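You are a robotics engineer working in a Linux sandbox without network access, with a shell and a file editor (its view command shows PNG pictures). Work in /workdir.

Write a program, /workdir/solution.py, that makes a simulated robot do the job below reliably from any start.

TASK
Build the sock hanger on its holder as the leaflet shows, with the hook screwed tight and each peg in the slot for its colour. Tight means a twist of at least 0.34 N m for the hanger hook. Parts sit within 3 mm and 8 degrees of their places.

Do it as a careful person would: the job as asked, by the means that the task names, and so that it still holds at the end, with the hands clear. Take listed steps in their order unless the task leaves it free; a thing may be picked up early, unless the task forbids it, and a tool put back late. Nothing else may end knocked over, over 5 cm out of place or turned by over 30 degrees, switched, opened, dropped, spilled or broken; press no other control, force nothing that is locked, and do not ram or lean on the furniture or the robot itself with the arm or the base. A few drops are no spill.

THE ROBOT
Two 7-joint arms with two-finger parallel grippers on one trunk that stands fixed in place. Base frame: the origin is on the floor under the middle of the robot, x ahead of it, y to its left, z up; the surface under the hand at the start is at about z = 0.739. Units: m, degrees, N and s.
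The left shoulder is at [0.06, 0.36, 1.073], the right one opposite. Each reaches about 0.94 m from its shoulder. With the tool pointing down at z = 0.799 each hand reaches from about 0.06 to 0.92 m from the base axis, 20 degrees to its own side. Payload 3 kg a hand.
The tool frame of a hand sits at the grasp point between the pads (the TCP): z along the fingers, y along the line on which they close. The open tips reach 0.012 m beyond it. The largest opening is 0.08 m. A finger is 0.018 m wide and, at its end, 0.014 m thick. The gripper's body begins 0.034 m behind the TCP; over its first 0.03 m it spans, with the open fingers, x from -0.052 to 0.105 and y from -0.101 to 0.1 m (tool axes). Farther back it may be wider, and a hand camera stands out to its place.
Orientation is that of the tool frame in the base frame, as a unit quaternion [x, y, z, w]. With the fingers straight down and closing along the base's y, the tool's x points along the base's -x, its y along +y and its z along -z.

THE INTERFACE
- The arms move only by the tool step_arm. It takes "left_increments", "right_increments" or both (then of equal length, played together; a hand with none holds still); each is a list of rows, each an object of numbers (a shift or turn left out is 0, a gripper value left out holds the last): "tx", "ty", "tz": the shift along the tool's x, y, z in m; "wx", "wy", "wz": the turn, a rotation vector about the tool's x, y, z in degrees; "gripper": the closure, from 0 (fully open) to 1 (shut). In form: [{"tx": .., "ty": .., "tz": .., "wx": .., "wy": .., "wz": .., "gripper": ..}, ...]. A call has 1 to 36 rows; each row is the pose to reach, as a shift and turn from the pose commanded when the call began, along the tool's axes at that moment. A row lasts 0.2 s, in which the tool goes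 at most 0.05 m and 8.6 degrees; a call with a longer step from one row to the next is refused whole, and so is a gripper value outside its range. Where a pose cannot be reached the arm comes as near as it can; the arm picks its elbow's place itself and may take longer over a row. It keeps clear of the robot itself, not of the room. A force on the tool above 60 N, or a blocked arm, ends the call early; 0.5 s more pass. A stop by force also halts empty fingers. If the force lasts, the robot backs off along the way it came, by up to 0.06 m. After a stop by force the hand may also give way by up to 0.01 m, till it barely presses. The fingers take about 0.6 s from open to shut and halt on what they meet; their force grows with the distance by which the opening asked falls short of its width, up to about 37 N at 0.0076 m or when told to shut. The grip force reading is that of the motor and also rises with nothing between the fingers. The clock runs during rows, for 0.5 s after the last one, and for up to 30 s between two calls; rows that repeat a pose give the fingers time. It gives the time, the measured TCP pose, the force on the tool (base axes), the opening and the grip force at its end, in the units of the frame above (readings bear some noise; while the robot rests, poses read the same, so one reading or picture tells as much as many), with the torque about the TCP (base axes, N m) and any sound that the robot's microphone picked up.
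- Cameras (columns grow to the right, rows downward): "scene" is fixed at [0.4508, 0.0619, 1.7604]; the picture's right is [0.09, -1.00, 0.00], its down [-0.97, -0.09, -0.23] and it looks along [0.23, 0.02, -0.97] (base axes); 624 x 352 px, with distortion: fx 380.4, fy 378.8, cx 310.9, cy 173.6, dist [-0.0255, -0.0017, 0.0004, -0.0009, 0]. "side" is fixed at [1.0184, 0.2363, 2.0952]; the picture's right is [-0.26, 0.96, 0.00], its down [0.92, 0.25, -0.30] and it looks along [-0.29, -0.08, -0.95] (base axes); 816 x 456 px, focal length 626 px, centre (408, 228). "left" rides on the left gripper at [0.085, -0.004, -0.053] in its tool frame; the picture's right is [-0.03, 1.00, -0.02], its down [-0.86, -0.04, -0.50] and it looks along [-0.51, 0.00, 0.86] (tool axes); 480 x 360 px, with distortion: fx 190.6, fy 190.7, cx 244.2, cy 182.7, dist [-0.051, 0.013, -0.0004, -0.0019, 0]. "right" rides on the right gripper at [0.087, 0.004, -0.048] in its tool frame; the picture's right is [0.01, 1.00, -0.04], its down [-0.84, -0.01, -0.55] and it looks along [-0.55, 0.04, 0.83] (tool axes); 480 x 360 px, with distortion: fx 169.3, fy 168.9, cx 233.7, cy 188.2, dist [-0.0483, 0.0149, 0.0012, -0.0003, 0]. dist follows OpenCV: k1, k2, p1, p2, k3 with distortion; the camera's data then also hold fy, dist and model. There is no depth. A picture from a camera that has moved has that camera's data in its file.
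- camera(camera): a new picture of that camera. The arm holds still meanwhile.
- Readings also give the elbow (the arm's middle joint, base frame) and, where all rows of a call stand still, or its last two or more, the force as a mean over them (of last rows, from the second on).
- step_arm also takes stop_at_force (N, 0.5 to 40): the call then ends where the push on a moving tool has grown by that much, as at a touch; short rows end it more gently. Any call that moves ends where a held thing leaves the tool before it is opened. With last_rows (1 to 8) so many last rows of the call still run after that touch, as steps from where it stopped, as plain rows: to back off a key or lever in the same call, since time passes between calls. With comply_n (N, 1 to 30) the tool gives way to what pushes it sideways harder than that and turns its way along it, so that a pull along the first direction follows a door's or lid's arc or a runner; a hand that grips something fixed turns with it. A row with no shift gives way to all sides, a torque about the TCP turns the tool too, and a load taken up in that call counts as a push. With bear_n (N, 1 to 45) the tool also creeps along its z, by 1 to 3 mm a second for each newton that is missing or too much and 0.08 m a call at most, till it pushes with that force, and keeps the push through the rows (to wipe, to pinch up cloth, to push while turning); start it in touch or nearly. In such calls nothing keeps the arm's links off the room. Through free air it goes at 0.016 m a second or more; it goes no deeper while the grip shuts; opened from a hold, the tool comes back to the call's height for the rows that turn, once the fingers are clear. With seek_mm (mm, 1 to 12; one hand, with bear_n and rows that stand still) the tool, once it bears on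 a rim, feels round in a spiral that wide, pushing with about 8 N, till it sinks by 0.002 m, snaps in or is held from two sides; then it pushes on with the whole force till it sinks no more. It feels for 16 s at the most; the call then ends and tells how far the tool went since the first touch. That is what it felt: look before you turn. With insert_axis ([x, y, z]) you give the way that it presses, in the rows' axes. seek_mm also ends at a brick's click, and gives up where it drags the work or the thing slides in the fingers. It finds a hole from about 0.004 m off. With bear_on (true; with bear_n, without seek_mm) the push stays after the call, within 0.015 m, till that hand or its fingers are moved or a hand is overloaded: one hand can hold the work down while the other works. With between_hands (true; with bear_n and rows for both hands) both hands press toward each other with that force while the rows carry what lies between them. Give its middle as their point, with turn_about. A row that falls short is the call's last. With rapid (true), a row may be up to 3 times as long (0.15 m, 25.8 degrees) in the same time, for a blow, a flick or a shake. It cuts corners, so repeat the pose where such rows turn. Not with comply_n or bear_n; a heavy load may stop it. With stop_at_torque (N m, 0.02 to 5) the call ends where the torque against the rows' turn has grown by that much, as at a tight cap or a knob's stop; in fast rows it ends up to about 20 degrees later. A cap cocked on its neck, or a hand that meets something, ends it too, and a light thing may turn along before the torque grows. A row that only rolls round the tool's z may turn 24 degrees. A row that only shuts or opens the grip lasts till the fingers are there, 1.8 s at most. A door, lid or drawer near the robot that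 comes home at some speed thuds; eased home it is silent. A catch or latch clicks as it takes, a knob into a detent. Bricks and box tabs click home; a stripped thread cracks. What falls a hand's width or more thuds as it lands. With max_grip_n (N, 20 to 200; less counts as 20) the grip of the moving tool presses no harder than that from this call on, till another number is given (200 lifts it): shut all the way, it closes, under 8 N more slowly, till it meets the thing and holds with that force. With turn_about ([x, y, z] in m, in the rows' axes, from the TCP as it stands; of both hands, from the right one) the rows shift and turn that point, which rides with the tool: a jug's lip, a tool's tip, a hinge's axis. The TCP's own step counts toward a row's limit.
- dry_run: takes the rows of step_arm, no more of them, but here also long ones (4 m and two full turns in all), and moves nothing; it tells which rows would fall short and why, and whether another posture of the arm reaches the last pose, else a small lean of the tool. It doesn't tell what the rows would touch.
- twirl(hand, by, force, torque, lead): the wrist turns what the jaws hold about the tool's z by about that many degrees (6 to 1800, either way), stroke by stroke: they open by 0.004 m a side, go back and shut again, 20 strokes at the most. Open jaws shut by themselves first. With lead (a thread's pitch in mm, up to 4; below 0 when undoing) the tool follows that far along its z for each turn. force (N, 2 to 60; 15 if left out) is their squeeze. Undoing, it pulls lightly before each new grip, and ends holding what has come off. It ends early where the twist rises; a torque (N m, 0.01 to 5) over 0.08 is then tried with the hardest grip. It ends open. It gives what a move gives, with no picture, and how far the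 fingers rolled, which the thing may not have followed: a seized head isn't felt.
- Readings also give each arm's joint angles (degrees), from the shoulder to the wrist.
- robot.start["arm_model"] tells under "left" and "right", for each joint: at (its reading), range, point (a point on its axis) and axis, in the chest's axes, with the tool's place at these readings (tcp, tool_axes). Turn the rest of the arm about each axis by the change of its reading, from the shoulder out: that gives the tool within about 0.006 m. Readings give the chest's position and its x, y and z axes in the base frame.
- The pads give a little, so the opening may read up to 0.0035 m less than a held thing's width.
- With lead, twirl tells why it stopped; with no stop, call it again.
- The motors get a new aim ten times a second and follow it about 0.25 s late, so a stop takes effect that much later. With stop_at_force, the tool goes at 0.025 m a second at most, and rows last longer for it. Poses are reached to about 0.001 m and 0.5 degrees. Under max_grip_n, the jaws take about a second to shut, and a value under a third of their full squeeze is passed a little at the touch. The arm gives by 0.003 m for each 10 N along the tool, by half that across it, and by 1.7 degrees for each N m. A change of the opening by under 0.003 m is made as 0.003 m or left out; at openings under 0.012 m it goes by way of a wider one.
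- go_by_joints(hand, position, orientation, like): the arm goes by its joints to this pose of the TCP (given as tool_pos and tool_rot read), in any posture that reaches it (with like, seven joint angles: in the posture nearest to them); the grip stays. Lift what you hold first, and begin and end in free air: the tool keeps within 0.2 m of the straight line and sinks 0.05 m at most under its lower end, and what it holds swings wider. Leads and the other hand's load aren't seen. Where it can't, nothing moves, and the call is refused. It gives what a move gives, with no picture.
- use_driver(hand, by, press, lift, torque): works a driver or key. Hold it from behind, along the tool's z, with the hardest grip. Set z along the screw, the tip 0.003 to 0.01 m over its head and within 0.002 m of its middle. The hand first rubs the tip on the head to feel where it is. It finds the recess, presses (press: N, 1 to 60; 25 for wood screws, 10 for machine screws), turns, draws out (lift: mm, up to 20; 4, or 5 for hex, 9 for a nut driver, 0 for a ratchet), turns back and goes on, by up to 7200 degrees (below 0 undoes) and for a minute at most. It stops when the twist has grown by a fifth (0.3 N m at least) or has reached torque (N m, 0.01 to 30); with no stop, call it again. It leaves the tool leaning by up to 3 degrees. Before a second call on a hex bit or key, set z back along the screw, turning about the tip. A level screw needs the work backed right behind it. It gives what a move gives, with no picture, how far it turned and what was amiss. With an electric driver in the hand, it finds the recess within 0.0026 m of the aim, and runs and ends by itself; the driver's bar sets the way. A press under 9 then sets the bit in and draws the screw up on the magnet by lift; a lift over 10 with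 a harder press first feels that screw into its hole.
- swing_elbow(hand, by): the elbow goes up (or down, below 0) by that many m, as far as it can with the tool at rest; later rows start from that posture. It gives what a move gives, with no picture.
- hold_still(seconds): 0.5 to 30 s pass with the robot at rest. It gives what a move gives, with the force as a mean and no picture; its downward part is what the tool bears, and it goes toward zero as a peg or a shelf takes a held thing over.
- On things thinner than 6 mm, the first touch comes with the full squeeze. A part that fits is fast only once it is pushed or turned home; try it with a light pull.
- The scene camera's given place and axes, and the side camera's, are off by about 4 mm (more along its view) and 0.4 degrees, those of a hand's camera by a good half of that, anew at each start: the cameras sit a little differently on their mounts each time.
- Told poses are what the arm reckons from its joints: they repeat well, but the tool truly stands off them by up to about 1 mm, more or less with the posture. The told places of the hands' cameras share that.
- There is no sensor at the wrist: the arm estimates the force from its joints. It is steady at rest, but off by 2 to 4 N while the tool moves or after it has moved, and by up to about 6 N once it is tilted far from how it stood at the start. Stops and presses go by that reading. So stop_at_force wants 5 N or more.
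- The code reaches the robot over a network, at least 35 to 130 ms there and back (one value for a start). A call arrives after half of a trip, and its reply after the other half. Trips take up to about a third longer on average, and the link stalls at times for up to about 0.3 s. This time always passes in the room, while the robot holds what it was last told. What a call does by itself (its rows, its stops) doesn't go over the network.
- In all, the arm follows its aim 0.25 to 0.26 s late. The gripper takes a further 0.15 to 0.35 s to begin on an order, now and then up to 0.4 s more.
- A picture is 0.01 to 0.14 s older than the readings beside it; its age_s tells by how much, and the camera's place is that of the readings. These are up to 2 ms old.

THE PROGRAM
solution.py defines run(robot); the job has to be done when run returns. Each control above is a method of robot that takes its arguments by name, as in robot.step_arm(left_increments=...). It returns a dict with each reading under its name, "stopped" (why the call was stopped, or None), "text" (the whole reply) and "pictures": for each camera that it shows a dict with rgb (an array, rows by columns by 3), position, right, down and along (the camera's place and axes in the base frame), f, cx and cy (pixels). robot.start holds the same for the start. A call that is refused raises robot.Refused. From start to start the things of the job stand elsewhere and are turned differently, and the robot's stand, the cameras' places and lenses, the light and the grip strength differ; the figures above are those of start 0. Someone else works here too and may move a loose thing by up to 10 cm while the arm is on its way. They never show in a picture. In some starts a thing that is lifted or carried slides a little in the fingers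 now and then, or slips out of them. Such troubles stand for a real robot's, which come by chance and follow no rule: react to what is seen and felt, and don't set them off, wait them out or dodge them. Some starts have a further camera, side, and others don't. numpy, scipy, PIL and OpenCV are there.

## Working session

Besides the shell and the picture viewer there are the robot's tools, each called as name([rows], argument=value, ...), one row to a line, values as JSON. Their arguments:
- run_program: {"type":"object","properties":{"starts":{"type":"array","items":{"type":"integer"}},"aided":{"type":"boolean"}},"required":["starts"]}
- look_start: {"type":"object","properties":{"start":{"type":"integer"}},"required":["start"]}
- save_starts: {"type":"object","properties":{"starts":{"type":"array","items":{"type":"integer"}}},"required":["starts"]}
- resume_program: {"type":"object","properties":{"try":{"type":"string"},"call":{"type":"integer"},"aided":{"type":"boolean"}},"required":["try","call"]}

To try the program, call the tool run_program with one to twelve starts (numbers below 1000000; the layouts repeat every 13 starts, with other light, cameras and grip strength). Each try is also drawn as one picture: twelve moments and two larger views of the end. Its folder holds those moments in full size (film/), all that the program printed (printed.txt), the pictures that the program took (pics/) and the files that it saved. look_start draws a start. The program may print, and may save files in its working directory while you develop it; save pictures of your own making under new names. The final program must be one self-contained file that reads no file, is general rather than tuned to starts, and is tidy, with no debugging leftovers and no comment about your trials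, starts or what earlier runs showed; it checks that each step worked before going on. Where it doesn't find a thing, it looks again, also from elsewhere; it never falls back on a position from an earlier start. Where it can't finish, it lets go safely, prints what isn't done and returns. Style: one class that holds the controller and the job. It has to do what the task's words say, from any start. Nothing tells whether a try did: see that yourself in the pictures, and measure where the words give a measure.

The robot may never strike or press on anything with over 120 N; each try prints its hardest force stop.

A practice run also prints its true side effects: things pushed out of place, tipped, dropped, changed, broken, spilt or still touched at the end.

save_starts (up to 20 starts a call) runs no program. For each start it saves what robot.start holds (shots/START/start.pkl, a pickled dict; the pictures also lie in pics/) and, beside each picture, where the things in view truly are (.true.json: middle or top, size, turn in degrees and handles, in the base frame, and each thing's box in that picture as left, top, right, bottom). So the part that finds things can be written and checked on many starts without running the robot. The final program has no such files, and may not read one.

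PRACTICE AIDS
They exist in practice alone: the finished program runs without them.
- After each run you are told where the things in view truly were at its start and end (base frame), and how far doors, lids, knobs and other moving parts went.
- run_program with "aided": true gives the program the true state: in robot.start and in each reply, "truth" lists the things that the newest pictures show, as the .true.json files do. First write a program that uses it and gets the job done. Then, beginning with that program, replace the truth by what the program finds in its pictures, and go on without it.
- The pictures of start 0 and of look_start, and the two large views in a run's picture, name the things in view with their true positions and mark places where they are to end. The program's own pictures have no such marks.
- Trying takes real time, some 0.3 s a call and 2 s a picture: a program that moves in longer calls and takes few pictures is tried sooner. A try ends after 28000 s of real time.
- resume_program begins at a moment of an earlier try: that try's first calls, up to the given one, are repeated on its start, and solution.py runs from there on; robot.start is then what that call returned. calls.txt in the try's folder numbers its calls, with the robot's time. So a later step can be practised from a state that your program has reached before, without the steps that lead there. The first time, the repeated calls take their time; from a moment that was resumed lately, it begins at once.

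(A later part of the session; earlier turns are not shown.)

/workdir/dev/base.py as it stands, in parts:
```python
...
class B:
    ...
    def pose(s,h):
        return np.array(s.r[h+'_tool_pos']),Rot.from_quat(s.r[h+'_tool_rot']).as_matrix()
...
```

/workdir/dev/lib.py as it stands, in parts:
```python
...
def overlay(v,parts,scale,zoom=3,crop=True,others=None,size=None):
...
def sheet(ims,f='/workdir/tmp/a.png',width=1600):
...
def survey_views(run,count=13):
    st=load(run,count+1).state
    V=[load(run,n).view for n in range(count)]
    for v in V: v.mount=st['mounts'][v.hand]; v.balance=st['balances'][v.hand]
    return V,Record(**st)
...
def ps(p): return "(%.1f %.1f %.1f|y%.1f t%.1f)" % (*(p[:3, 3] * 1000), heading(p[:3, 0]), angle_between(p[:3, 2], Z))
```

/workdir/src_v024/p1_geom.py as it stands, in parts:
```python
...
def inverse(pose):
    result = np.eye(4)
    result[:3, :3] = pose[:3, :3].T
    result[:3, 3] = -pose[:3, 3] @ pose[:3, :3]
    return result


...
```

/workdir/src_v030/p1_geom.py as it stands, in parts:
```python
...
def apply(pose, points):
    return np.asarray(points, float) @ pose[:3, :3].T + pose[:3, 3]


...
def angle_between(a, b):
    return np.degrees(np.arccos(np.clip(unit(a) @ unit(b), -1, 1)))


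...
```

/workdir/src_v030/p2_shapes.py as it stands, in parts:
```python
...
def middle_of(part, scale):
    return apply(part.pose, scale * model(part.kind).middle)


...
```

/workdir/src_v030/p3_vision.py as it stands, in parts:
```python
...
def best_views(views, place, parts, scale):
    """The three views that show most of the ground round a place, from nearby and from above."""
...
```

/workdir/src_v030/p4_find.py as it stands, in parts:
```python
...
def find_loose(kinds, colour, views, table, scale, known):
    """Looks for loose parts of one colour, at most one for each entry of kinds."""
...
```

```bash
cd /workdir; cat src/p5*.py; cat src/p3*.py
```

```text
# ----------------------------------------------------------------- reach and clearance

def posture(hand, tools):
    """Roughly how an arm with its elbow up stands for each of the tool poses."""
    axes, shoulder = tools[..., :3, :3], SHOULDER * (1, SIDES[hand], 1)
    flange = tools[..., :3, 3] - WRIST_BACK * axes[..., 2]
    home = unit((shoulder - flange) * (1, 1, 0))
    offset = unit(np.einsum("...i,...ij->...j", home, axes) * (1, 1, 0))
    wrist = flange + WRIST_OFFSET * np.einsum("...ij,...j->...i", axes, offset)
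    stretch = np.linalg.norm(shoulder - wrist, axis=-1)
    corner = np.arccos(np.clip((FOREARM ** 2 + stretch ** 2 - UPPER_ARM ** 2) / (2 * FOREARM * stretch), -1, 1))
    rise = np.arcsin((shoulder - wrist)[..., 2] / stretch)
    slope = np.arctan2(-axes[..., 2, 2], -(home * axes[..., 2]).sum(-1))
    roll = SIDES[hand] * np.degrees(np.arctan2(offset[..., 1], offset[..., 0]))
    return Record(shoulder=shoulder, wrist=wrist, stretch=stretch, roll=wrapped(roll - ROLL_MIDDLE),
                  bend=np.degrees(slope - corner - rise) - 12,
                  sideways=np.degrees(np.arcsin(np.abs(np.cross(home, axes[..., 2])[..., 2]).clip(0, 1))))


def strain(hand, tools):
    """How awkward tool poses are for an arm; infinite where it can't take them."""
    arm = posture(hand, tools)
    lean = np.degrees(np.arccos(-tools[..., 2, 2].clip(-1, 1)))
    roll_left = ROLL_RANGE - np.abs(arm.roll) - 0.4 * arm.sideways
    cost = lean / 15 + 4 * ramp(arm.stretch, 0.685, 0.717) + ramp(roll_left, 90, 0) + 2 * ramp(arm.bend, 5, -30)
    return np.where((arm.stretch < 0.717) & (roll_left > 8) & (arm.bend > -30), cost, np.inf)


def route(hand, start, end, step=0.04, turn_step=8.0):
    """Tool poses from start to end along a line, turning the way round that the wrist can."""
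    lean = angle_between(start[:3, 2], end[:3, 2])
    axis = unit(np.cross(Z, end[:3, 2] @ start[:3, :3]))
    twist = heading((inverse(start @ turn(axis, lean)) @ end)[:3, 0])
    expected = SIDES[hand] * (posture(hand, start).roll - posture(hand, end).roll)
    twist = expected + wrapped(twist - expected)
    way = end[:3, 3] - start[:3, 3]
    count = int(max(np.linalg.norm(way) / step, np.hypot(lean, twist) / turn_step)) + 1
    return [shift(t * way) @ start @ turn(axis, t * lean) @ turn(Z, t * twist)
            for t in np.arange(1, count + 1) / count]


def rows_for(origin, poses):
    """The rows for step_arm; their rotation vectors run on beyond half a turn."""
    rows, last = [], np.zeros(3)
    for pose in poses:
        step = inverse(origin) @ pose
        vector = rotation_of(step)
        last = min((vector, vector - 360 * unit(vector)), key=lambda v: np.linalg.norm(v - last))
        rows.append(dict(zip(("tx", "ty", "tz", "wx", "wy", "wz"), np.r_[step[:3, 3], last].tolist())))
    return rows


def surface_points(boxes, spacing):
    points = []
    for low, high in boxes:
        steps = [np.linspace(a, b, int((b - a) / spacing) + 2) for a, b in zip(low, high)]
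        grid = np.array(list(product(*steps)))
        points.append(grid[((grid == low) | (grid == high)).any(1)])
    return np.vstack(points)


@lru_cache(maxsize=None)
def hand_points():
    """Points on a shut hand in its tool frame, how they move as it opens, and the room to keep under them."""
    fingers = surface_points(finger_boxes(0.01 * MM), 7 * MM)
    body = np.vstack([surface_points(MM * np.array(HAND_FRONT), 10 * MM),
                      surface_points(MM * np.array(HAND_BACK), 25 * MM)])
    points, counts = np.vstack([fingers, body]), (len(fingers), len(body))
    return points, np.sign(points[:, 1]) * np.repeat((0.5, 0), counts), MM * np.repeat((0.5, 5), counts)


@lru_cache(maxsize=None)
def part_points(kind):
    shape = model(kind)
    return np.vstack([shape.corners, shape.points[::3]])


def cells_of(points):
    return (points[..., :2] - AREA[0]) / MM


def relief(parts, table, scale):
    """Height maps of the table with the parts on it, which are widened by each of the margins."""
    heights = np.full(np.int32(cells_of(AREA[1])), table, np.float32)
    pieces = [piece for part in parts for piece in np.split(
        apply(part.pose, scale * model(part.kind).corners), model(part.kind).piece_ends)]
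    for piece in sorted(pieces, key=lambda piece: piece[:, 2].max()):
        hull = cv2.convexHull(np.int32(16 * cells_of(piece)[:, ::-1]))
        cv2.fillConvexPoly(heights, hull, piece[:, 2].max(), shift=4)
    maps = []
    for more in np.diff([0, *MARGIN_COSTS]):
        heights = cv2.dilate(heights, cv2.getStructuringElement(cv2.MORPH_ELLIPSE, (2 * int(more) + 1,) * 2))
        maps.append(heights)
    return np.array(maps)


def depth_in(heights, points):
    """How far points lie under a height map, or under each of several."""
    cells = np.int32(cells_of(points) + 0.5).clip(0, np.array(heights.shape[-2:]) - 1)
    return heights[..., cells[..., 0], cells[..., 1]] - points[..., 2]


def placed(poses, points):
    return points @ poses[:, :3, :3].transpose(0, 2, 1) + poses[:, None, :3, 3]


def lift_needed(hand, tools, openings, heights):
    """How far each tool pose has to go up for hand and forearm to clear a height map."""
    points, spread, room = hand_points()
    points = placed(tools, points) + spread[:, None] * np.reshape(openings, (-1, 1, 1)) * tools[:, None, :3, 1]
    arm = posture(hand, tools)
    disc = 0.035 * np.array(list(product(range(-2, 3), range(-2, 3), [-2])))
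    forearm = [(arm.wrist + back * unit(arm.shoulder - arm.wrist))[:, None] + disc for back in (0.0, 0.13)]
    return np.maximum((depth_in(heights, points) + room).max(-1), depth_in(heights, np.hstack(forearm)).max(-1))


def pose_costs(hand, tools, openings, maps):
    """The strain of tool poses plus a price for little room; infinite where they can't be taken."""
    costs, openings = np.full(len(tools), np.inf), np.broadcast_to(openings, len(tools))
    level = (np.abs(tools[:, 2, 1]) < 0.38) & (tools[:, 2, 2] < -0.2)
    costs[level] = np.maximum(strain(hand, tools[level]), strain(hand, shift(0.08 * Z) @ tools[level]))
    possible = np.flatnonzero(np.isfinite(costs))
    for first in range(0, len(possible), 40):
        some = possible[first:first + 40]
        touching = lift_needed(hand, tools[some], openings[some], maps) > 0
        costs[some] += np.where(touching.T, list(MARGIN_COSTS.values()), 0).max(1)
    return costs + 10 * np.abs(tools[:, 2, 1])


def way_free(part, scale, roofs, walls, centre):
    """The shift, away from the centre if it can be, that brings a part out from under other things, or None."""
    points = apply(part.pose, scale * part_points(part.kind)) + DRAG_HEIGHT * Z
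    outward = heading(points.mean(0) - centre)
    for length, angle in sorted(product(range(0, 150, 10), range(-120, 121, 15)), key=lambda way: way[0] + abs(way[1]) / 2):
        way = length * MM * turn(Z, outward + angle)[:3, 0]
        if depth_in(roofs, points + way).max() < 0:
            blocked = [np.sum(depth_in(walls, points + share * way) > 0) for share in np.linspace(0, 1, 20)]
            if max(blocked) == blocked[0]:
                return way + 4 * MM * unit(way)
    return None


# -------------------------------------------------------------------------------- grips

def faces_of(kind):
    """The sides from which a part can be taken, in mm.

    Each has a frame (z outward, y along the closing line), its height in that frame, the part's width,
    the slack of the open fingers, the places along x and the depths for the pads, and the tool's pitches.
    """
    s, wide = SIZE, range(-60, 61, 15)
    if kind == "hub":
        half = (s.hub_top - s.hub_bottom) / 2
        return [(turn(Z, yaw) @ shift((s.hub_top - half) * Z) @ turn(Y, side), s.hub / 2 if side % 180 else half,
                 s.hub, 16, (0,) if side % 180 else (0, -14, 14), (14, 8), wide)
                for yaw, side in product(range(0, 360, 90), repeat=2) if yaw < 180]
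    if kind == "arm":
        across = s.arm_top - s.arm_bottom, s.arm_width
        return [(shift((s.arm_top - across[0] / 2) * Z - 20 * X) @ turn(X, 90 * side), across[side % 2] / 2,
                 across[1 - side % 2], 15, (-15, 20, 55) if side else range(-15, 76, 15), (13, 7.5),
                 wide if side else range(-60, 61, 10)) for side in range(4)]
    if kind == "hook":
        ring = shift(s.ring_at * Z)
        return ([(ring @ turn(Y, angle), s.ring, s.wire, 19, (0,), (13,), (-30, 0, 30)) for angle in range(-105, 121, 15)]
                + [(ring @ turn(Z, yaw) @ turn(Y, 90), s.wire / 2, 2 * s.ring + s.wire, 16, (0,), (13, 10, 8),
                    range(-40, 41, 5)) for yaw in (90, 270)])
    heads = [shift(s.head_height / 2 * Z) @ turn(Z, yaw) for yaw in range(0, 360, 15)]
    return ([(head, s.head_height / 2, s.head - 1, 9, (0,), (9.3,), range(-40, 41, 10)) for head in heads[:12]]
            + [(head @ turn(Y, 90), s.head / 2, s.head - 1, 12, (0,), (16.5,), range(-60, 61, 5)) for head in heads])


def grip_set(poses, widths, openings, prices):
    return Record(poses=np.array(poses), widths=np.array(widths), openings=np.array(openings), prices=np.array(prices))


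@lru_cache(maxsize=None)
def firm_grips(kind, scale):
    """The grips in which a part lies flat between the pads: tool poses in its frame, widths, openings and prices."""
    options, points = [], scale * part_points(kind)
    for frame, top, width, slack, places, depths, pitches in faces_of(kind):
        boxes = np.vstack([finger_boxes(MM * (scale * width + 3)), grown(MM * np.array(HAND_FRONT + HAND_BACK), 3 * MM)])
        for x, depth, yaw, pitch in product(places, depths, (0, 180), pitches):
            grip = scaled(frame, scale * MM) @ dipped(pointing_down(MM * (scale * (x * X + top * Z) - depth * Z), yaw, pitch))
            local = apply(inverse(grip), points)[:, None]
            if not ((local > boxes[:, 0]) & (local < boxes[:, 1])).all(-1).any():
                options.append((grip, scale * MM * width, MM * (scale * width + slack), abs(x) / 20 + (depth < depths[0])))
    return grip_set(*zip(*options))


def rough_grips(part, scale):
    """Grips that only get some of a part between the fingers, enough to bring it to a free spot; no width is known."""
    options, lowest = [], lowest_of(part, scale)
    heights = relief([part], lowest - 0.1, scale)[1]
    leans = np.array([dipped(pointing_down(0 * Z, yaw, pitch) @ turn(X, roll))
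                      for yaw, pitch, roll in product(range(0, 360, 15), range(-60, 61, 15), (0, -15, 15))])
    for point, opening in product(apply(part.pose, scale * MM * np.array(SPINE[part.kind])), (0.024, 0.044, 0.076)):
        tools = shift([*point[:2], max(point[2] - 7 * MM, lowest + MM)]) @ leans
        fingers = placed(tools, surface_points(finger_boxes(opening), 7 * MM))
        options += [(inverse(part.pose) @ tool, np.nan, opening, 50 * opening + 30 * gap(tool, part.pose)[0])
                    for tool in tools[depth_in(heights, fingers).max(1) < 0]]
    return grip_set(*zip(*options))


def dipped(tool):
    """The pose in which the lowest corner of the pads is as high as the given tool point."""
    return shift(MM * (np.abs(tool[2, :3]) @ (9, 20, 12)) * Z) @ tool


def ways_in(kind):
    """The poses, in the frame of its place, in which a part may be let go; a peg may stand proud at first."""
    count = 12 if kind == "hook" else SYMMETRY[kind]
    heights = (0, 9 * MM, 14 * MM, PUSH_FIT_LENGTH) if kind == "peg" else (0,)
    return [shift(height * Z) @ turn(Z, 360 * n / count) for height in heights for n in range(count)]


def free_spots(part, maps, ground, centre, scale):
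    """Poses on free spots of the table round the centre in which a part can be put down on its way."""
    room = cv2.distanceTransform(ground & (maps[0] < centre[2] + MM), cv2.DIST_L2, 3)
    spots = level_grid(centre[2], 0.01).reshape(-1, 3)
    merits = depth_in(room, spots * (1, 1, 0)).clip(0, 100) - 120 * np.linalg.norm(spots - centre, axis=1)
    poses, points, resting = [], scale * part_points(part.kind), ways_to_rest(part, scale)
    for hand in HANDS * 3:
        in_reach = np.linalg.norm((spots - SHOULDER * (1, SIDES[hand], 1))[:, :2], axis=1) < 0.73
        best = spots[np.where(in_reach, merits, -np.inf).argmax()]
        poses += [shift(best) @ turn(Z, yaw) @ pose for yaw, pose in product(range(0, 360, 30), resting)]
        merits[np.linalg.norm(spots - best, axis=1) < 0.1] = -np.inf
    return [pose for pose in poses if depth_in(room, apply(pose, points) * (1, 1, 0)).min() > 15]


def ways_to_rest(part, scale):
    """Poses over the origin in which to put a part down: about as it lies, upright, and on the way to upright."""
    poses = [scaled(pose, scale) for pose in rests(part.kind)]
    nearest = min((twin for pose in poses for twin in twins(part.kind, pose)), key=lambda pose: tilt_between(pose, part.pose))
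    if part.kind == "peg" or nearest[2, 2] > 0.999:
        return [nearest]
    return [nearest] + [pose for pose in poses if pose[2, 2] > 0.7 or part.kind != "hook" and abs(pose[2, 0]) > 0.999]


def ways_down(part, rest, scale):
    """The poses, in the frame of a resting pose, from which a part tips into it when let go."""
    corners, ups, ways = scale * model(part.kind).corners, [rest[2, :3]], []
    if 3 < tilt_between(rest, part.pose) < tilt_between(ways_to_rest(part, scale)[0], part.pose) + 1:
        ups.append(part.pose[2, :3])
    if part.kind == "hook" and rest[2, 2] > 0.999:
        ups += [apply(turn(Z, yaw) @ turn(Y, 30), Z) for yaw in range(0, 360, 90)]
    for up in ups:
        pivot = corners[np.argmin(corners @ up)]
        tilt = turn(unit(np.cross(up, ups[0])), angle_between(up, ups[0]))
        ways.append(shift(pivot + np.min((corners - pivot) @ ups[0]) * ups[0]) @ tilt @ shift(-pivot))
    return ways


def lowest_of(part, scale):
    return apply(part.pose, scale * model(part.kind).corners)[:, 2].min()


def holding_costs(poses, grips, maps):
    """Costs by pose of the part, hand and grip."""
    return np.reshape([[pose_costs(hand, pose @ grips.poses, grips.openings, maps) + grips.prices / 2 for hand in HANDS]
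                       for pose in poses], (-1, len(HANDS), len(grips.poses)))


def ending_costs(ends, grips, maps):
    """Holding costs for pairs of a place and a way in, plus a price for letting go short of the place."""
    costs = holding_costs([pose_of(place) @ way for place, way in ends], grips, maps)
    return costs + np.reshape([300 * np.linalg.norm(way[:3, 3]) for _, way in ends], (-1, 1, 1))


def fitting_costs(kind, ends, grips):
    """Pegs are best held from above and across their slot; the hook along its axis, for a long first stroke."""
    if kind != "hook":
        off_axis = np.linalg.norm(grips.poses[:, :2, 3], axis=1) > MM
        return (kind == "peg") * (3 * REGRIP_COST * off_axis + 1.5 * np.abs(grips.poses[:, 0, 1]))
    tools = np.reshape([pose_of(place) @ way for place, way in ends], (-1, 1, 4, 4)) @ grips.poses
    costs = np.stack([np.abs(SIDES[hand] * posture(hand, tools).roll - 90) / 40 for hand in HANDS], 1)
    return np.where((grips.poses[:, 2, 2] < -0.999) & (np.abs(grips.poses[:, 0, 3]) < MM), costs, np.inf)


def new_place(local, on=None, depth=0.0, part=None, **names):
    """Where a part goes: it sinks in by depth, at the pose local of the part that fills the place it is on."""
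    return Record(local=local, on=on, depth=depth, part=part, wants_push=False, **names)


def pose_of(place):
    if place.on is None:
        return place.local
    return (pose_of(place.on) if place.on.part is None else place.on.part.pose) @ place.local


def stand_in(seat):
    return new_part(seat.kind, pose_of(seat))


def onward_costs(goal_costs, stops, stop_costs):
    """For each stop, what the cheapest chain of moves from there to a goal costs."""
    first = {}
    taking = stop_costs[[first.setdefault(id(place), number) for number, (place, _) in enumerate(stops)]]
    onward = np.full(len(stops), np.inf)
    for _ in range(4):
        ends = np.vstack([goal_costs, stop_costs + onward[:, None, None]])
        onward = (taking + ends.min(0)).min((1, 2)) + REGRIP_COST
    return onward


def cheapest_move(part, grips, ends, costs, rival=Record(cost=np.inf)):
    """The move with the least of the costs by end, hand and grip, unless the rival is as cheap."""
    if costs.min(initial=np.inf) >= rival.cost:
        return rival
    end, hand, grip = np.unravel_index(costs.argmin(), costs.shape)
    return Record(cost=costs.min(), part=part, hand=HANDS[hand], grip=grips.poses[grip], width=grips.widths[grip],
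                  opening=grips.openings[grip], rough=np.isnan(grips.widths[grip]), place=ends[end][0], way=ends[end][1])


# ---------------------------------------------------------------------------- pictures

def make_view(picture, hand=None, tool=None, opening=0.0, mount=None, balance=1.0):
    """A picture with its camera; mount holds the correction that all views of a camera share."""
    u, _, vt = np.linalg.svd(np.array([picture["right"], picture["down"], picture["along"]]).T)
    told = shift(picture["position"])
    told[:3, :3] = u @ vt
    rgb = np.asarray(picture["rgb"])
    return Record(rgb=rgb, told=told, hand=hand, tool=tool, opening=opening, balance=balance,
                  mount=np.eye(4) if mount is None else mount,
                  focal=np.array([picture["f"], picture.get("fy", picture["f"])]),
                  centre=np.array([picture["cx"], picture["cy"]]) - PIXEL_OFFSET,
                  distortion=np.array(picture.get("dist", np.zeros(5)), float))


def camera_of(view):
    return view.told @ view.mount


def project(view, points):
    """Pixels of points, and whether they fall within the picture."""
    local = apply(inverse(camera_of(view)), points)
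    depth = np.maximum(local[..., 2], 1e-4)
    x, y = (local[..., 0] / depth).clip(-9, 9), (local[..., 1] / depth).clip(-9, 9)
    k1, k2, p1, p2, k3 = view.distortion
    r2 = np.minimum(x * x + y * y, 5.0)
    gain = 1 + r2 * (k1 + r2 * (k2 + r2 * k3))
    pixels = np.stack([x * gain + 2 * p1 * x * y + p2 * (r2 + 2 * x * x),
                       y * gain + 2 * p2 * x * y + p1 * (r2 + 2 * y * y)], -1) * view.focal + view.centre
    limit = np.array(view.rgb.shape[1::-1]) - 4
    return pixels, (r2 < 4.0) & (pixels > 3).all(-1) & (pixels < limit).all(-1)


def rays_of(view, pixels):
    normal = (np.reshape(pixels, (-1, 1, 2)) - view.centre) / view.focal
    normal = cv2.undistortPoints(normal, np.eye(3), view.distortion).reshape(-1, 2)
    return unit(np.c_[normal, np.ones(len(normal))] @ camera_of(view)[:3, :3].T)


def on_level(view, pixels, height):
    """Where the pixels' sight lines meet a level plane."""
    eye, rays = camera_of(view)[:3, 3], rays_of(view, pixels)
    return eye + rays * ((height - eye[2]) / np.minimum(rays[:, 2:], -1e-3))


def sample(image, pixels):
    pixels = np.asarray(pixels, np.float32)
    grid = pixels.reshape(-1, pixels.shape[-2], 2)
    values = cv2.remap(image, grid, None, cv2.INTER_LINEAR, borderMode=cv2.BORDER_REPLICATE)
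    return values.reshape(pixels.shape[:-1] + image.shape[2:])


def in_sight(view, points, parts, scale):
    """Which points the picture shows, hidden neither by the fingers nor by the parts."""
    eye = camera_of(view)[:3, 3]
    seen = project(view, points)[1]
    if view.tool is not None:
        into = inverse(view.tool)
        body = [[(-0.03, -0.11, -0.1), (0.018, 0.11, -0.032)]]
        boxes = np.vstack([grown(finger_boxes(view.opening), 2 * MM), body])
        seen &= ~hidden_by(boxes, (), apply(into, eye), apply(into, points))
    for part in parts:
        shape, into = model(part.kind), inverse(part.pose)
        origin, local = apply(into, eye) / scale, apply(into, points) / scale
        rays = local - origin
        nearest = (-rays @ origin / (rays ** 2).sum(1)).clip(0, 1)
        near = seen & (np.linalg.norm(origin + nearest[:, None] * rays, axis=1) < shape.reach)
        if near.any():
            seen[near] = ~hidden_by(grown(shape.boxes, -MM), shape.cylinders + MM * np.array([-1, 1, -1]),
                                    origin, local[near])
    return seen


def best_views(views, place, parts, scale):
    """The three views that show most of the ground round a place, from nearby and from above."""
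    points = place + 0.035 * np.array(list(product(range(-2, 3), range(-2, 3), [0])))
    merits = []
    for view in views:
        toward = camera_of(view)[:3, 3] - place
        merits.append(in_sight(view, points, parts, scale).mean() ** 3 * toward[2] / (toward @ toward))
    return [views[n] for n in np.argsort(merits)[::-1][:3] if merits[n] >= 0.1 * max(merits)]


def outline(part, view, scale, others=()):
    """The part's edges that a view should show: points, tangents and their sample numbers."""
    shape = model(part.kind)
    eye = apply(inverse(part.pose), camera_of(view)[:3, 3]) / scale
    toward = eye - shape.points
    span = np.linalg.norm(toward, axis=1)
    sideways = unit(np.cross(shape.tangents, toward))
    across = np.cross(sideways, shape.tangents)
    facing = np.c_[(shape.normals_a * across).sum(1), (shape.normals_b * across).sum(1)]
    outward = shape.normals_a + shape.normals_b
    is_round, is_crease = ~outward.any(1), (facing > 0).all(1)
    sideways[(sideways * outward).sum(1) < 0] *= -1
    points = shape.points + shape.radii[:, None] * np.where(is_crease[:, None], unit(outward), sideways)
    face_pixels = (facing * shape.widths).min(1) * view.focal[0] / span
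    keep = np.where(is_crease, (face_pixels > 3.0) & (shape.radii < 1.5 * MM), is_round | (facing > 0).any(1))
    keep &= np.abs((shape.tangents * toward).sum(1)) < 0.97 * span
    numbers = np.flatnonzero(keep)
    points = apply(part.pose, scale * points[numbers])
    seen = in_sight(view, points, [part] + [p for p in others if p is not part], scale)
    return points[seen], shape.tangents[numbers[seen]] @ part.pose[:3, :3].T, numbers[seen]


def find_edges(view, points, tangents, reach):
    """Searches across each model edge for the picture's edge.

    Gives the offsets in pixels, the edges' strengths and how a point's offset changes as it moves.
    """
    pixels = project(view, points)[0]
    slopes = np.stack([project(view, points + 1e-4 * axis)[0] - pixels for axis in (X, Y, Z)], -1) / 1e-4
    along = unit(np.einsum("nij,nj->ni", slopes, tangents))
    across = along[:, ::-1] * (1, -1)
    steps = np.arange(-reach - 1.5, reach + 1.6, 0.5)
    line = pixels[:, None] + steps[:, None] * across[:, None]
    image, blur = view.rgb.astype(np.float32), max(1.0, reach / 3)
    profile = np.mean([sample(image, line + side * along[:, None]) for side in (-1.5, -0.5, 0.5, 1.5)], 0)
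    change = np.linalg.norm(ndimage.gaussian_filter1d(profile, blur, axis=1, order=1, mode="nearest"), axis=-1)
    change = (change * 24 / np.sqrt(profile.mean((1, 2)) + 44)[:, None])[:, 2:-2]
    before, here, after = change[:, :-2], change[:, 1:-1], change[:, 2:]
    steps = steps[3:-3]
    merit = here * ((here >= before) & (here > after)) * np.exp(-(steps / reach) ** 2)
    best = np.arange(len(points)), merit.argmax(1)
    bend = np.minimum(before[best] - 2 * here[best] + after[best], -1e-6)
    offsets = steps[best[1]] + (0.25 * (before[best] - after[best]) / bend).clip(-0.5, 0.5)
    return offsets, here[best] * (merit[best] > 0), np.einsum("ni,nij->nj", across, slopes)


def edge_weights(offsets, strengths, tolerance):
    return ((strengths - 2) / 8).clip(0, 1) / (1 + (offsets / tolerance) ** 2) ** 2


def fit(body, views, scale, freedom, reaches=(4, 3, 2, 2), others=(), frame=None, calibrate=False):
    """Moves parts, as one rigid body, so that their edges match the pictures.

    freedom holds the expected errors along (mm) and about (degrees) the axes of frame. With
    calibrate, the scale and the camera's mount are fitted too. Gives the share of the edges
    that were found in place, their number, and the scale.
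    """
    frame = shift(middle_of(body[0], scale)) if frame is None else frame
    mounts = list({id(view.mount): view.mount for view in views}.values())
    sigmas = [MM * np.array(freedom[:3]), np.radians(freedom[3:]), [0.03]]
    sigmas += [[3 * MM] * 3 + [0.005] * 3] * len(mounts) + [[0.25 * MM] * 3 + [0.0005] * 3] * len(views)
    stiffness = 1 / np.maximum(np.concatenate(sigmas if calibrate else sigmas[:2]), 1e-7) ** 2
    total = np.zeros(len(stiffness))
    for number, mount in enumerate(mounts if calibrate else ()):
        total[7 + 6 * number:][:6] = np.r_[mount[:3, 3], np.radians(rotation_of(mount))]
    found = expected = 0
    for reach in reaches:
        normal, right, found, expected = np.diag(stiffness), -stiffness * total, 0, 0
        for (number, view), part in product(enumerate(views), body):
            points, tangents, _ = outline(part, view, scale, [*body, *others])
            if len(points) < 4:
                continue
            offsets, strengths, slopes = find_edges(view, points, tangents, reach)
            rows = np.zeros((len(points), len(total)))
            rows[:, :6] = motion_slopes(frame, points, slopes)
            if calibrate:
                shared = 7 + 6 * [mount is view.mount for mount in mounts].index(True)
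                own = 7 + 6 * (len(mounts) + number)
                rows[:, 6] = (slopes * (points - part.pose[:3, 3])).sum(1)
                rows[:, shared:shared + 6] = rows[:, own:own + 6] = -motion_slopes(camera_of(view), points, slopes)
                offsets = offsets - rows[:, own:own + 6] @ total[own:own + 6]
            weights = edge_weights(offsets, strengths, reach / 2.5) * 2
            normal += rows.T @ (rows * weights[:, None])
            right += rows.T @ (weights * offsets)
            found += np.sum((np.abs(offsets) < 0.9) & (strengths > 3))
            expected += len(points)
        step = np.linalg.solve(normal, right)
        total += step
        motion = frame @ small_motion(step[:6]) @ inverse(frame)
        frame = frame @ shift(step[:3])
        for part in body:
            part.pose = motion @ part.pose
        if calibrate:
            scale *= 1 + step[6]
            for number, mount in enumerate(mounts):
                mount[:] = mount @ small_motion(step[7 + 6 * number:][:6])
    return Record(share=found / max(expected, 1), count=found, scale=scale)


def small_motion(step):
    return shift(step[:3]) @ turn(np.degrees(step[3:]))


def motion_slopes(frame, points, slopes):
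    return np.c_[slopes @ frame[:3, :3], np.cross(points - frame[:3, 3], slopes) @ frame[:3, :3]]
```

```bash
cd /workdir; cat dev/lib.py; cat dev/debug.py; ls runs | tail -30; cat dev/st dev/ln
```

```text
import glob,pickle,sys,os,json,time
sys.path.insert(0,'/workdir/dev')
for _f in sorted(glob.glob('/workdir/src/p*.py')): exec(compile(open(_f).read(),_f,'exec'))
np.set_printoptions(precision=4,suppress=True,linewidth=170)
def lview(f,mounts,opening=0.08):
    d=pickle.load(open(f,'rb')); r=d['r']
    st=pickle.load(open('/workdir/shots/%s/start.pkl'%f.split('_start')[1].split('/')[0],'rb'))
    v=make_view(d)
    for h in HANDS:
        if st['pictures'][h]['f']==d['f']:
            T=shift(st[h+'_tool_pos']); T[:3,:3]=Rotation.from_quat(st[h+'_tool_rot']).as_matrix()
            v=make_view(d,h,v.told@inverse(make_view(st['pictures'][h]).told)@T,opening,mounts.setdefault(h,np.eye(4)))
    v.r=r; v.name=f; return v
def overlay(v,parts,scale,zoom=3,crop=True,others=None,size=None):
    im=cv2.resize(v.rgb,None,fx=zoom,fy=zoom,interpolation=cv2.INTER_CUBIC); allp=[]
    for p in parts:
        P,T,_=outline(p,v,scale,parts if others is None else others)
        if len(P)==0: continue
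        o,s,_=find_edges(v,P,T,3); px=(project(v,P)[0]+0.5)*zoom-0.5; allp.append(px)
        for q,a,b in zip(px,o,s): cv2.circle(im,tuple(np.round(q).astype(int)),1,(0,255,0) if abs(a)<0.7 and b>3 else (255,0,0),-1)
    if crop and allp:
        px=np.vstack(allp); lo=np.maximum(px.min(0)-12*zoom,0).astype(int); hi=(px.max(0)+12*zoom).astype(int)
        im=im[lo[1]:hi[1],lo[0]:hi[0]]
    if size and max(im.shape[:2])>size: k=size/max(im.shape[:2]); im=cv2.resize(im,None,fx=k,fy=k,interpolation=cv2.INTER_AREA)
    return im[::-1,::-1].copy() if v.hand else im
def sheet(ims,f='/workdir/tmp/a.png',width=1600):
    rows=[[]]
    for i in ims:
        if rows[-1] and sum(j.shape[1]+3 for j in rows[-1])+i.shape[1]>width: rows.append([])
        rows[-1].append(i)
    rs=[]
    for r in rows:
        H=max(i.shape[0] for i in r); rs.append(np.hstack([np.pad(i,((0,H-i.shape[0]),(0,3),(0,0))) for i in r]))
    W=max(i.shape[1] for i in rs)
    cv2.imwrite(f,np.vstack([np.pad(i,((0,3),(0,W-i.shape[1]),(0,0))) for i in rs])[...,::-1])
def label(im,t):
    im=np.ascontiguousarray(im); cv2.putText(im,str(t),(3,13),0,0.42,(0,0,0),3); cv2.putText(im,str(t),(3,13),0,0.42,(255,255,0),1); return im
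def load(run,n):
    d=pickle.load(open(f'/workdir/runs/{run}/v{n:03d}.pkl','rb')); return Record(**d)
def survey_views(run,count=13):
    st=load(run,count+1).state
    V=[load(run,n).view for n in range(count)]
    for v in V: v.mount=st['mounts'][v.hand]; v.balance=st['balances'][v.hand]
    return V,Record(**st)
def builder(run,n=-1):
    if n<0: n+=len(glob.glob(f'/workdir/runs/{run}/v*.pkl'))
    d=load(run,n); b=HangerBuilder.__new__(HangerBuilder); b.__dict__.update(d.state); b.view=d.view; b.truth=d.truth; return b
def ps(p): return "(%.1f %.1f %.1f|y%.1f t%.1f)" % (*(p[:3, 3] * 1000), heading(p[:3, 0]), angle_between(p[:3, 2], Z))


# ======== DEV ONLY ========
import pickle, time, copy, traceback
np.set_printoptions(precision=4, suppress=True, linewidth=200)
_log = open("log.txt", "w"); _depth = [0]; _B = [None]; _n = [0]
def L(*a):
    print("  " * _depth[0] + " ".join(str(x) for x in a), file=_log, flush=True)
def ps(p):
    return "(%.1f %.1f %.1f|y%.1f t%.1f)" % (*(p[:3, 3] * 1000), heading(p[:3, 0]), min(angle_between(p[:3, 2], Z), 999))
def brief(x):
    if isinstance(x, np.ndarray): return ps(x) if x.shape == (4, 4) else (str(x) if x.size < 7 else "arr")
    if isinstance(x, Record):
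        if hasattr(x, "rgb"): return "view%s" % getattr(x, "n", "")
        if hasattr(x, "name"): return x.name
        if hasattr(x, "depth"): return "station"
        if hasattr(x, "grip"): return "move[%.1f %s %s grip%s end%s final=%s]" % (x.cost, x.hand, brief(x.part), ps(x.grip), ps(pose_of(x.place) @ x.way), getattr(x.place, "name", "station"))
        if hasattr(x, "kind"): return "%s/%s%s" % (x.kind, getattr(x, "colour", ""), ps(x.pose))
        return str({k: brief(v) for k, v in vars(x).items()})
    if isinstance(x, (list, tuple)): return "[" + ",".join(brief(y) for y in x) + "]" if len(x) < 7 and not (len(x) > 2 and hasattr(x[0], "kind")) else "[%d]" % len(x)
    if isinstance(x, float): return "%.4g" % x
    return str(x)
def wrap(name):
    f = getattr(HangerBuilder, name)
    def g(self, *a, **k):
        L(name, *[brief(x) for x in a], *["%s=%s" % (x, brief(y)) for x, y in k.items()]); _depth[0] += 1; t = time.process_time()
        try: r = f(self, *a, **k)
        finally: _depth[0] -= 1
        t = time.process_time() - t
        if r is not None or t > 2: L("=" + name, brief(r), "cpu%.1f" % t if t > 2 else "")
        return r
    setattr(HangerBuilder, name, g)
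QUIET = set("__init__ height_over push straighten tool opening play go rise others surroundings path_to arrived look plan hover with_pegs stations refit park grip holding free_parts built twist is_parked relax follow shows_colour taking_costs hemmed_in_by way_out rack_slots work build".split())
for _name, _f in list(vars(HangerBuilder).items()):
    if callable(_f) and _name not in QUIET: wrap(_name)
_look = HangerBuilder.look
def look(self, hand):
    v = _look(self, hand); v.n = _n[0]; _n[0] += 1
    pickle.dump(dict(view=v, parts=self.parts, scale=self.scale, table=self.table, truth=self.robot.truth, state={k: x for k, x in vars(self).items() if k not in ("robot", "reading")}), open("v%03d.pkl" % v.n, "wb"))
    L("PIC", v.n, hand); return v
HangerBuilder.look = look
_fit = fit
def fit(body, views, scale, freedom, *a, **k):
    import sys
    p0 = body[0].pose.copy(); r = _fit(body, views, scale, freedom, *a, **k)
    _shares.append((r.share, r.count))
    if k.get("calibrate") and "self" in sys._getframe(1).f_locals:
        L("fit", body[0].kind, len(body), "share %.2f n%d" % (r.share, r.count), "d", (1000 * (body[0].pose - p0)[:3, 3]).round(1), rotation_of(body[0].pose @ inverse(p0)).round(1), ps(body[0].pose), true_of(body[0]))
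        if k.get("calibrate"): L("scale %.4f" % r.scale, [((m[:3, 3] * 1000).round(1), rotation_of(m).round(2)) for m in _B[0].mounts.values()])
    return r
_shares = []
def said(name, part, p0):
    L(name, part.kind, "%.2f n%d /%d" % (*max(_shares), len(_shares)), "d", (1000 * (part.pose - p0)[:3, 3]).round(1), rotation_of(part.pose @ inverse(p0)).round(1), ps(part.pose), true_of(part))
_refit = HangerBuilder.refit
def refit(self, body, *a, **k):
    p0 = body[0].pose.copy(); _shares.clear(); r = _refit(self, body, *a, **k); said("refit", body[0], p0); return r
HangerBuilder.refit = refit
_mh = measure_held
def measure_held(part, view, *a, **k):
    _shares.clear(); r = _mh(part, view, *a, **k); said("held", new_part(part.kind, view.tool @ r), part.pose); return r
def true_of(part):
    T = [x for x in _B[0].robot.truth or [] if part.kind in x["name"]]
    if not T: return ""
    c = _B[0].scale * model(part.kind).corners; c = apply(part.pose, (c.min(0) + c.max(0)) / 2)
    x = min(T, key=lambda x: np.linalg.norm(x["centre"] - c))
    return "TRUE d%s y%s t%s" % ((1000 * (x["centre"] - c)).round(1), x.get("yaw"), x.get("tilt"))
class Proxy:
    def __init__(s, r): s.r = r; s.start = r.start; s.Refused = r.Refused; s.truth = None; s.n = 0
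    def __getattr__(s, name):
        def f(**k):
            d = getattr(s.r, name)(**k); s.n += 1
            if name == "camera": s.truth = d.get("truth"); return d
            if name == "dry_run": L("#%d dry" % s.n, d["text"][:150]); return d
            hs = [h for h in HANDS if h + "_increments" in k or k.get("hand") == h]
            for h in hs:
                rows = k.get(h + "_increments", [{}]); o = {a: b for a, b in k.items() if "increments" not in a}
                L("#%d %s %s %dr" % (s.n, name if name != "step_arm" else "", h[0], len(rows)), "g%.0f" % (80 - 80 * rows[-1]["gripper"]) if "gripper" in rows[-1] else "", o or "",
                  (1000 * np.array(d[h + "_tool_pos"])).round(1), "F", d[h + "_ft_force"], "Tz", d[h + "_wrist_torque"][2], "w%.1f/%.0f" % (1000 * d[h + "_grip_width"], d[h + "_gripper_force"]),
                  "q", np.int32(d[h + "_joint angles"]), "t%.0f" % d["time_s"], ("STOP " + d["stopped"]) if d["stopped"] else "",
                  {a: b for a, b in d.items() if a not in s.start and "mean force" not in a and a != "truth" and "joints allow" not in a} or "")
            return d
        return f
def run(robot):
    b = _B[0] = HangerBuilder(Proxy(robot))
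    try: b.work()
    except Exception: L(traceback.format_exc()); print(traceback.format_exc()[-200:])
def restore(self, run, n):
    d = pickle.load(open("/workdir/runs/%s/v%03d.pkl" % (run, n), "rb"))
    if "state" in d:
        self.__dict__.update(d["state"])
        for p in self.parts:
            if not hasattr(p, "carrier"): p.carrier = p.rack
        return
    v = d["view"]; self.parts, self.scale, self.table = d["parts"], d["scale"], d["table"]
    self.mounts[v.hand][:] = v.mount; self.balances[v.hand][:] = v.balance; self.holder = self.parts[0]
030_start1
030_start10
030_start12
030_start2
030_start34
030_start37
030_start4
030_start5
030_start6
030_start7
031_start52
031_start53
031_start54
031_start55
031_start56
031_start57
031_start58
031_start59
031_start60
031_start61
031_start62
031_start63
032_start54
032_start59
032_start62
032_start63
032_start64
032_start65
032_start66
032_start67
#!/usr/bin/env python
"""st RUN... : one line story per run"""
import sys,re
for run in sys.argv[1:]:
    out=[]; pic=0
    for n,l in enumerate(open('/workdir/runs/%s/log.txt'%run.split('/')[-1])):
        l=l.strip()
        if l.startswith('PIC'): pic=l.split()[1]
        m=re.match(r'=next_move move\[([\d.]+) (\w)\w+ (\w+)/(\w+)\(.*?t([\d.]+)\).*final=(.*?)\]',l)
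        if m: out.append('%s%s%.0f%s%s'%(m[3][:2],m[2].upper(),float(m[1]),'t%.0f'%float(m[5]) if float(m[5])>3 else '','>' if m[6]=='station' else ''))
        elif l.startswith('DROP'): out.append('DROP')
        elif 'left the tool' in l: out.append('SLIP')
        elif l.startswith('search'): out.append('S@%s'%pic)
        elif l.startswith('=search False'): out.append('LOST')
        elif re.match(r'=(pick|deliver|insert|sits|confirm|screw|square_up|travel) False',l): out.append('!%s:%d'%(l[1:4],n+1))
        elif re.match(r'(swing|push_home|feel_in|put_aside)',l): out.append(l[:4])
        elif 'Error' in l: out.append(l[:100])
    print(run[-8:],' '.join(out))
#!/bin/bash
# ln RUN FROM TO [WIDTH]
sed -n "$2,$3p" runs/$1/log.txt | sed 's/{"[a-z]* joints allow[^}]*}//; s/  */ /g; s/stop_at_force/saf/; s/ q \[[^]]*\]//; s/stopped in row \([0-9]*\) ([a-z]* hand): the force on the tool changed.*/r\1 force/' | grep -v "=travel True\|=look_at\|^ *plan \|^ *confirm \|=confirm True\|^ *aim \|^ *let_go\|^ *insert \|^ *shows_colour\|=shows_colour T\|=reach_for T\|carry_out\|^ *pick \|^ *next_move\|=pick T\|^ *reach_for\|^ *press \|^ *sits \|^ *deliver\|^ *lift_out" | cut -c1-${4:-170}
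```

```bash
cd /workdir; ls runs | sed 's/_.*//' | sort | uniq -c | tr '\n' ' '; du -sh runs; df -h . | tail -1; ls dev; nproc
```

```text
      8 020       1 021       1 022      10 023      10 024      10 025       8 026       1 027      10 028       8 029      10 030      12 031       8 032 15G	runs
/dev/vda        252G   17G   66G  20% /
base.py
bd.py
bm.py
bm2
bundle.py
c1.py
cam.py
debug.py
drop.py
dry.py
e1.py
e2.py
e3.py
e4.py
ed.py
fin.py
fk.py
h1.py
h2.py
h3.py
h4.py
h5.py
h6.py
h7.py
h8.py
h9.py
lg
lib.py
ln
m1.py
m2.py
m3.py
m4.py
mont.py
ortho.py
pp.py
rs.py
setsize.py
sim.py
spin.py
sq.py
sqlog
st
sv.py
t1.py
t2.py
t3.py
t4.py
t5.py
tl.py
tr.py
tw.py
u1.py
u2.py
u3.py
u4.py
u5.py
u6.py
u7.py
x.py
yaws.py
2
```

```bash
cd /workdir/dev; cat > sb.py <<'EOF'
# survey benchmark
from lib import *
runs=[os.path.basename(r) for p in sys.argv[1:] for r in sorted(glob.glob('/workdir/runs/%s*'%p)) if os.path.exists(r+'/v014.pkl')]
for run in runs:
    V,st=survey_views(run)
    known=[p for p in st.parts if p.kind in('holder','rack','peg','leaflet')]
    t=time.process_time(); out=[]
    for kinds,colour in ((["hub","hook"],"teal"),(["arm"]*4,"white")):
        f=find_loose(kinds,colour,V,st.table,st.scale,known); known=known+f
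        out+=['%s(%.0f,%.0f t%.0f) %.2f/%.2f/%.0f'%(p.kind,*(1000*p.pose[:2,3]),angle_between(p.pose[:3,2],Z),p.share,p.cover,p.merit) for p in f]
    print(run,int(run.split('start')[1])%13,' '.join(out),'cpu%.0f'%(time.process_time()-t),flush=True)
EOF
export OMP_NUM_THREADS=1; (python sb.py 032 > ../tmp/sb1.txt &  python sb.py 030 > ../tmp/sb2.txt; wait); cat ../tmp/sb1.txt ../tmp/sb2.txt
```

```text
032_start54 2 hub(923,542 t0) 0.90/0.75/898 hook(582,103 t94) 0.87/0.89/853 arm(922,-2 t86) 0.77/0.41/382 arm(772,506 t0) 0.86/0.86/1139 arm(702,336 t0) 0.87/0.79/2114 arm(650,356 t0) 0.92/0.84/1447 cpu14
032_start59 7 hub(537,441 t0) 0.94/0.97/2500 hook(879,195 t94) 0.89/0.78/1435 arm(641,146 t0) 0.94/0.84/7573 arm(870,478 t0) 0.92/0.84/1341 arm(716,425 t0) 0.86/0.92/1893 arm(791,353 t0) 0.89/0.87/2491 cpu13
032_start62 10 hub(758,237 t0) 0.94/0.93/1542 hook(609,-20 t94) 0.87/0.92/1908 arm(918,139 t0) 0.89/0.57/1338 arm(635,239 t0) 0.95/0.98/2237 arm(621,107 t0) 0.98/0.90/2241 arm(834,41 t0) 0.89/0.85/5202 cpu14
032_start63 11 hub(893,287 t0) 0.85/0.73/989 hook(787,208 t95) 0.86/0.71/647 arm(689,131 t0) 0.88/0.66/1188 arm(589,45 t0) 0.96/0.68/1803 arm(684,-70 t0) 0.90/0.75/5443 arm(871,-64 t0) 0.87/0.59/3022 cpu15
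032_start64 12 hub(782,-118 t0) 0.96/0.95/13325 hook(793,188 t95) 0.76/0.82/1325 arm(596,189 t0) 0.93/0.86/2944 arm(672,-65 t0) 0.89/0.67/7242 arm(899,244 t0) 0.79/0.83/1929 arm(881,369 t0) 0.92/0.77/1312 cpu17
032_start65 0 hub(749,233 t0) 0.79/0.96/4661 hook(736,488 t94) 0.87/0.92/890 arm(687,351 t0) 0.87/0.87/1773 arm(811,422 t0) 0.90/0.83/1407 arm(625,178 t0) 0.91/0.74/4570 arm(534,340 t0) 0.92/0.88/2854 cpu16
032_start66 1 hub(571,6 t0) 0.99/0.92/4892 hook(890,268 t93) 0.92/0.82/1418 arm(730,341 t0) 0.90/0.87/1886 arm(593,365 t0) 0.84/0.88/2122 arm(605,226 t0) 0.89/0.84/2266 arm(758,108 t0) 0.95/0.87/7942 cpu14
032_start67 2 hub(923,542 t0) 0.88/0.74/756 hook(582,104 t94) 0.88/0.90/2326 arm(968,-5 t90) 0.71/0.60/207 arm(650,356 t0) 0.91/0.89/1762 arm(772,506 t0) 0.85/0.78/1141 arm(702,337 t0) 0.90/0.72/2409 cpu18
030_start1 1 hub(570,6 t0) 0.94/0.94/2918 hook(892,267 t94) 0.81/0.81/658 arm(730,341 t0) 0.88/0.79/1451 arm(593,365 t0) 0.86/0.81/2140 arm(605,226 t0) 0.89/0.73/1998 arm(758,108 t0) 0.94/0.69/4718 cpu13
030_start10 10 hub(759,236 t0) 0.93/0.94/1832 hook(609,-20 t95) 0.93/0.91/3038 arm(917,139 t0) 0.90/0.59/1843 arm(636,239 t0) 0.95/0.92/2548 arm(622,108 t0) 0.84/0.88/2036 arm(834,41 t0) 0.87/0.81/6225 cpu14
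030_start12 12 hub(782,-117 t0) 0.82/0.94/7998 hook(794,188 t94) 0.84/0.74/1355 arm(596,190 t0) 0.93/0.79/2026 arm(901,245 t0) 0.85/0.66/1201 arm(882,369 t0) 0.83/0.64/593 arm(672,-66 t0) 0.90/0.58/4540 cpu24
030_start2 2 hub(921,543 t0) 0.88/0.82/1055 hook(582,105 t94) 0.83/0.92/2122 arm(770,506 t0) 0.88/0.96/1909 arm(649,357 t0) 0.93/0.96/2389 arm(702,337 t0) 0.88/0.94/3461 arm(576,253 t0) 0.91/0.90/4366 cpu16
030_start34 8 hub(654,255 t0) 0.97/0.97/10328 hook(854,419 t92) 0.81/0.81/616 arm(575,397 t0) 0.89/0.94/2547 arm(844,492 t0) 0.94/0.81/1049 arm(819,221 t0) 0.87/0.71/2841 arm(545,130 t0) 0.95/0.54/2805 cpu16
030_start37 11 hub(889,288 t0) 0.87/0.88/1596 hook(785,208 t94) 0.83/0.81/852 arm(683,-69 t0) 0.90/0.84/7501 arm(588,45 t0) 0.95/0.91/3396 arm(688,132 t0) 0.86/0.90/2357 arm(870,-65 t0) 0.86/0.80/4554 cpu22
030_start4 4 hub(623,379 t0) 0.88/0.90/1763 hook(836,446 t94) 0.88/0.55/400 arm(819,315 t0) 0.85/0.86/1627 arm(727,229 t0) 0.91/0.92/1491 arm(550,268 t0) 0.94/0.94/2425 arm(766,101 t0) 0.94/0.85/6261 cpu14
030_start5 5 hub(624,166 t0) 0.89/0.94/2332 hook(871,213 t93) 0.81/0.75/827 arm(742,129 t0) 0.93/0.75/5791 arm(650,345 t0) 0.92/0.92/2388 arm(787,279 t0) 0.81/0.84/1102 arm(821,326 t0) 0.90/0.84/1354 cpu13
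030_start6 6 hub(789,69 t0) 0.91/0.92/5725 hook(728,367 t94) 0.81/0.71/651 arm(726,223 t0) 0.88/0.64/3430 arm(563,301 t0) 0.96/0.84/2560 arm(677,69 t0) 0.85/0.49/2489 arm(850,295 t0) 0.86/0.47/702 cpu20
030_start7 7 hub(538,442 t0) 0.95/0.96/3908 hook(881,195 t94) 0.80/0.87/1628 arm(717,426 t0) 0.86/0.89/1706 arm(641,146 t0) 0.89/0.86/10410 arm(872,478 t0) 0.88/0.77/1408 arm(793,354 t0) 0.89/0.84/2311 cpu17
```

```bash
cd /workdir/dev; rm -f ../tmp/a.png; cat > x.py <<'EOF'
from lib import *
ims=[]
for run in ('032_start54','032_start67'):
    V,st=survey_views(run)
    arms=[p for p in st.parts if p.kind=='arm']; lf=[p for p in st.parts if p.kind=='leaflet']
    print(ps(lf[0].pose), [ps(p.pose) for p in arms], apply(inverse(lf[0].pose),middle_of(arms[0],1)))
    ch=best_views(V,middle_of(arms[0],1),[p for p in st.parts if p.kind!='arm'],st.scale)
    ims+=[overlay(v,[arms[0]]+lf,st.scale,zoom=1,crop=False) for v in ch]
sheet(ims)
EOF
python x.py
```

```text
(875.6 222.9 736.5|y7.3 t30.0) ['(922.5 -2.2 805.8|y-89.3 t86.1)', '(772.5 505.8 736.5|y-87.3 t0.0)', '(702.2 336.2 736.5|y81.5 t0.0)', '(650.2 355.8 736.5|y81.8 t0.0)'] [-0.0212 -0.2451  0.0691]
(875.5 223.5 737.0|y7.2 t30.0) ['(968.4 -5.3 746.7|y179.6 t90.0)', '(650.2 356.3 737.0|y81.9 t0.0)', '(772.1 506.4 737.0|y-87.2 t0.0)', '(701.9 336.8 737.0|y81.4 t0.0)'] [ 0.0482 -0.2546  0.0391]
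```

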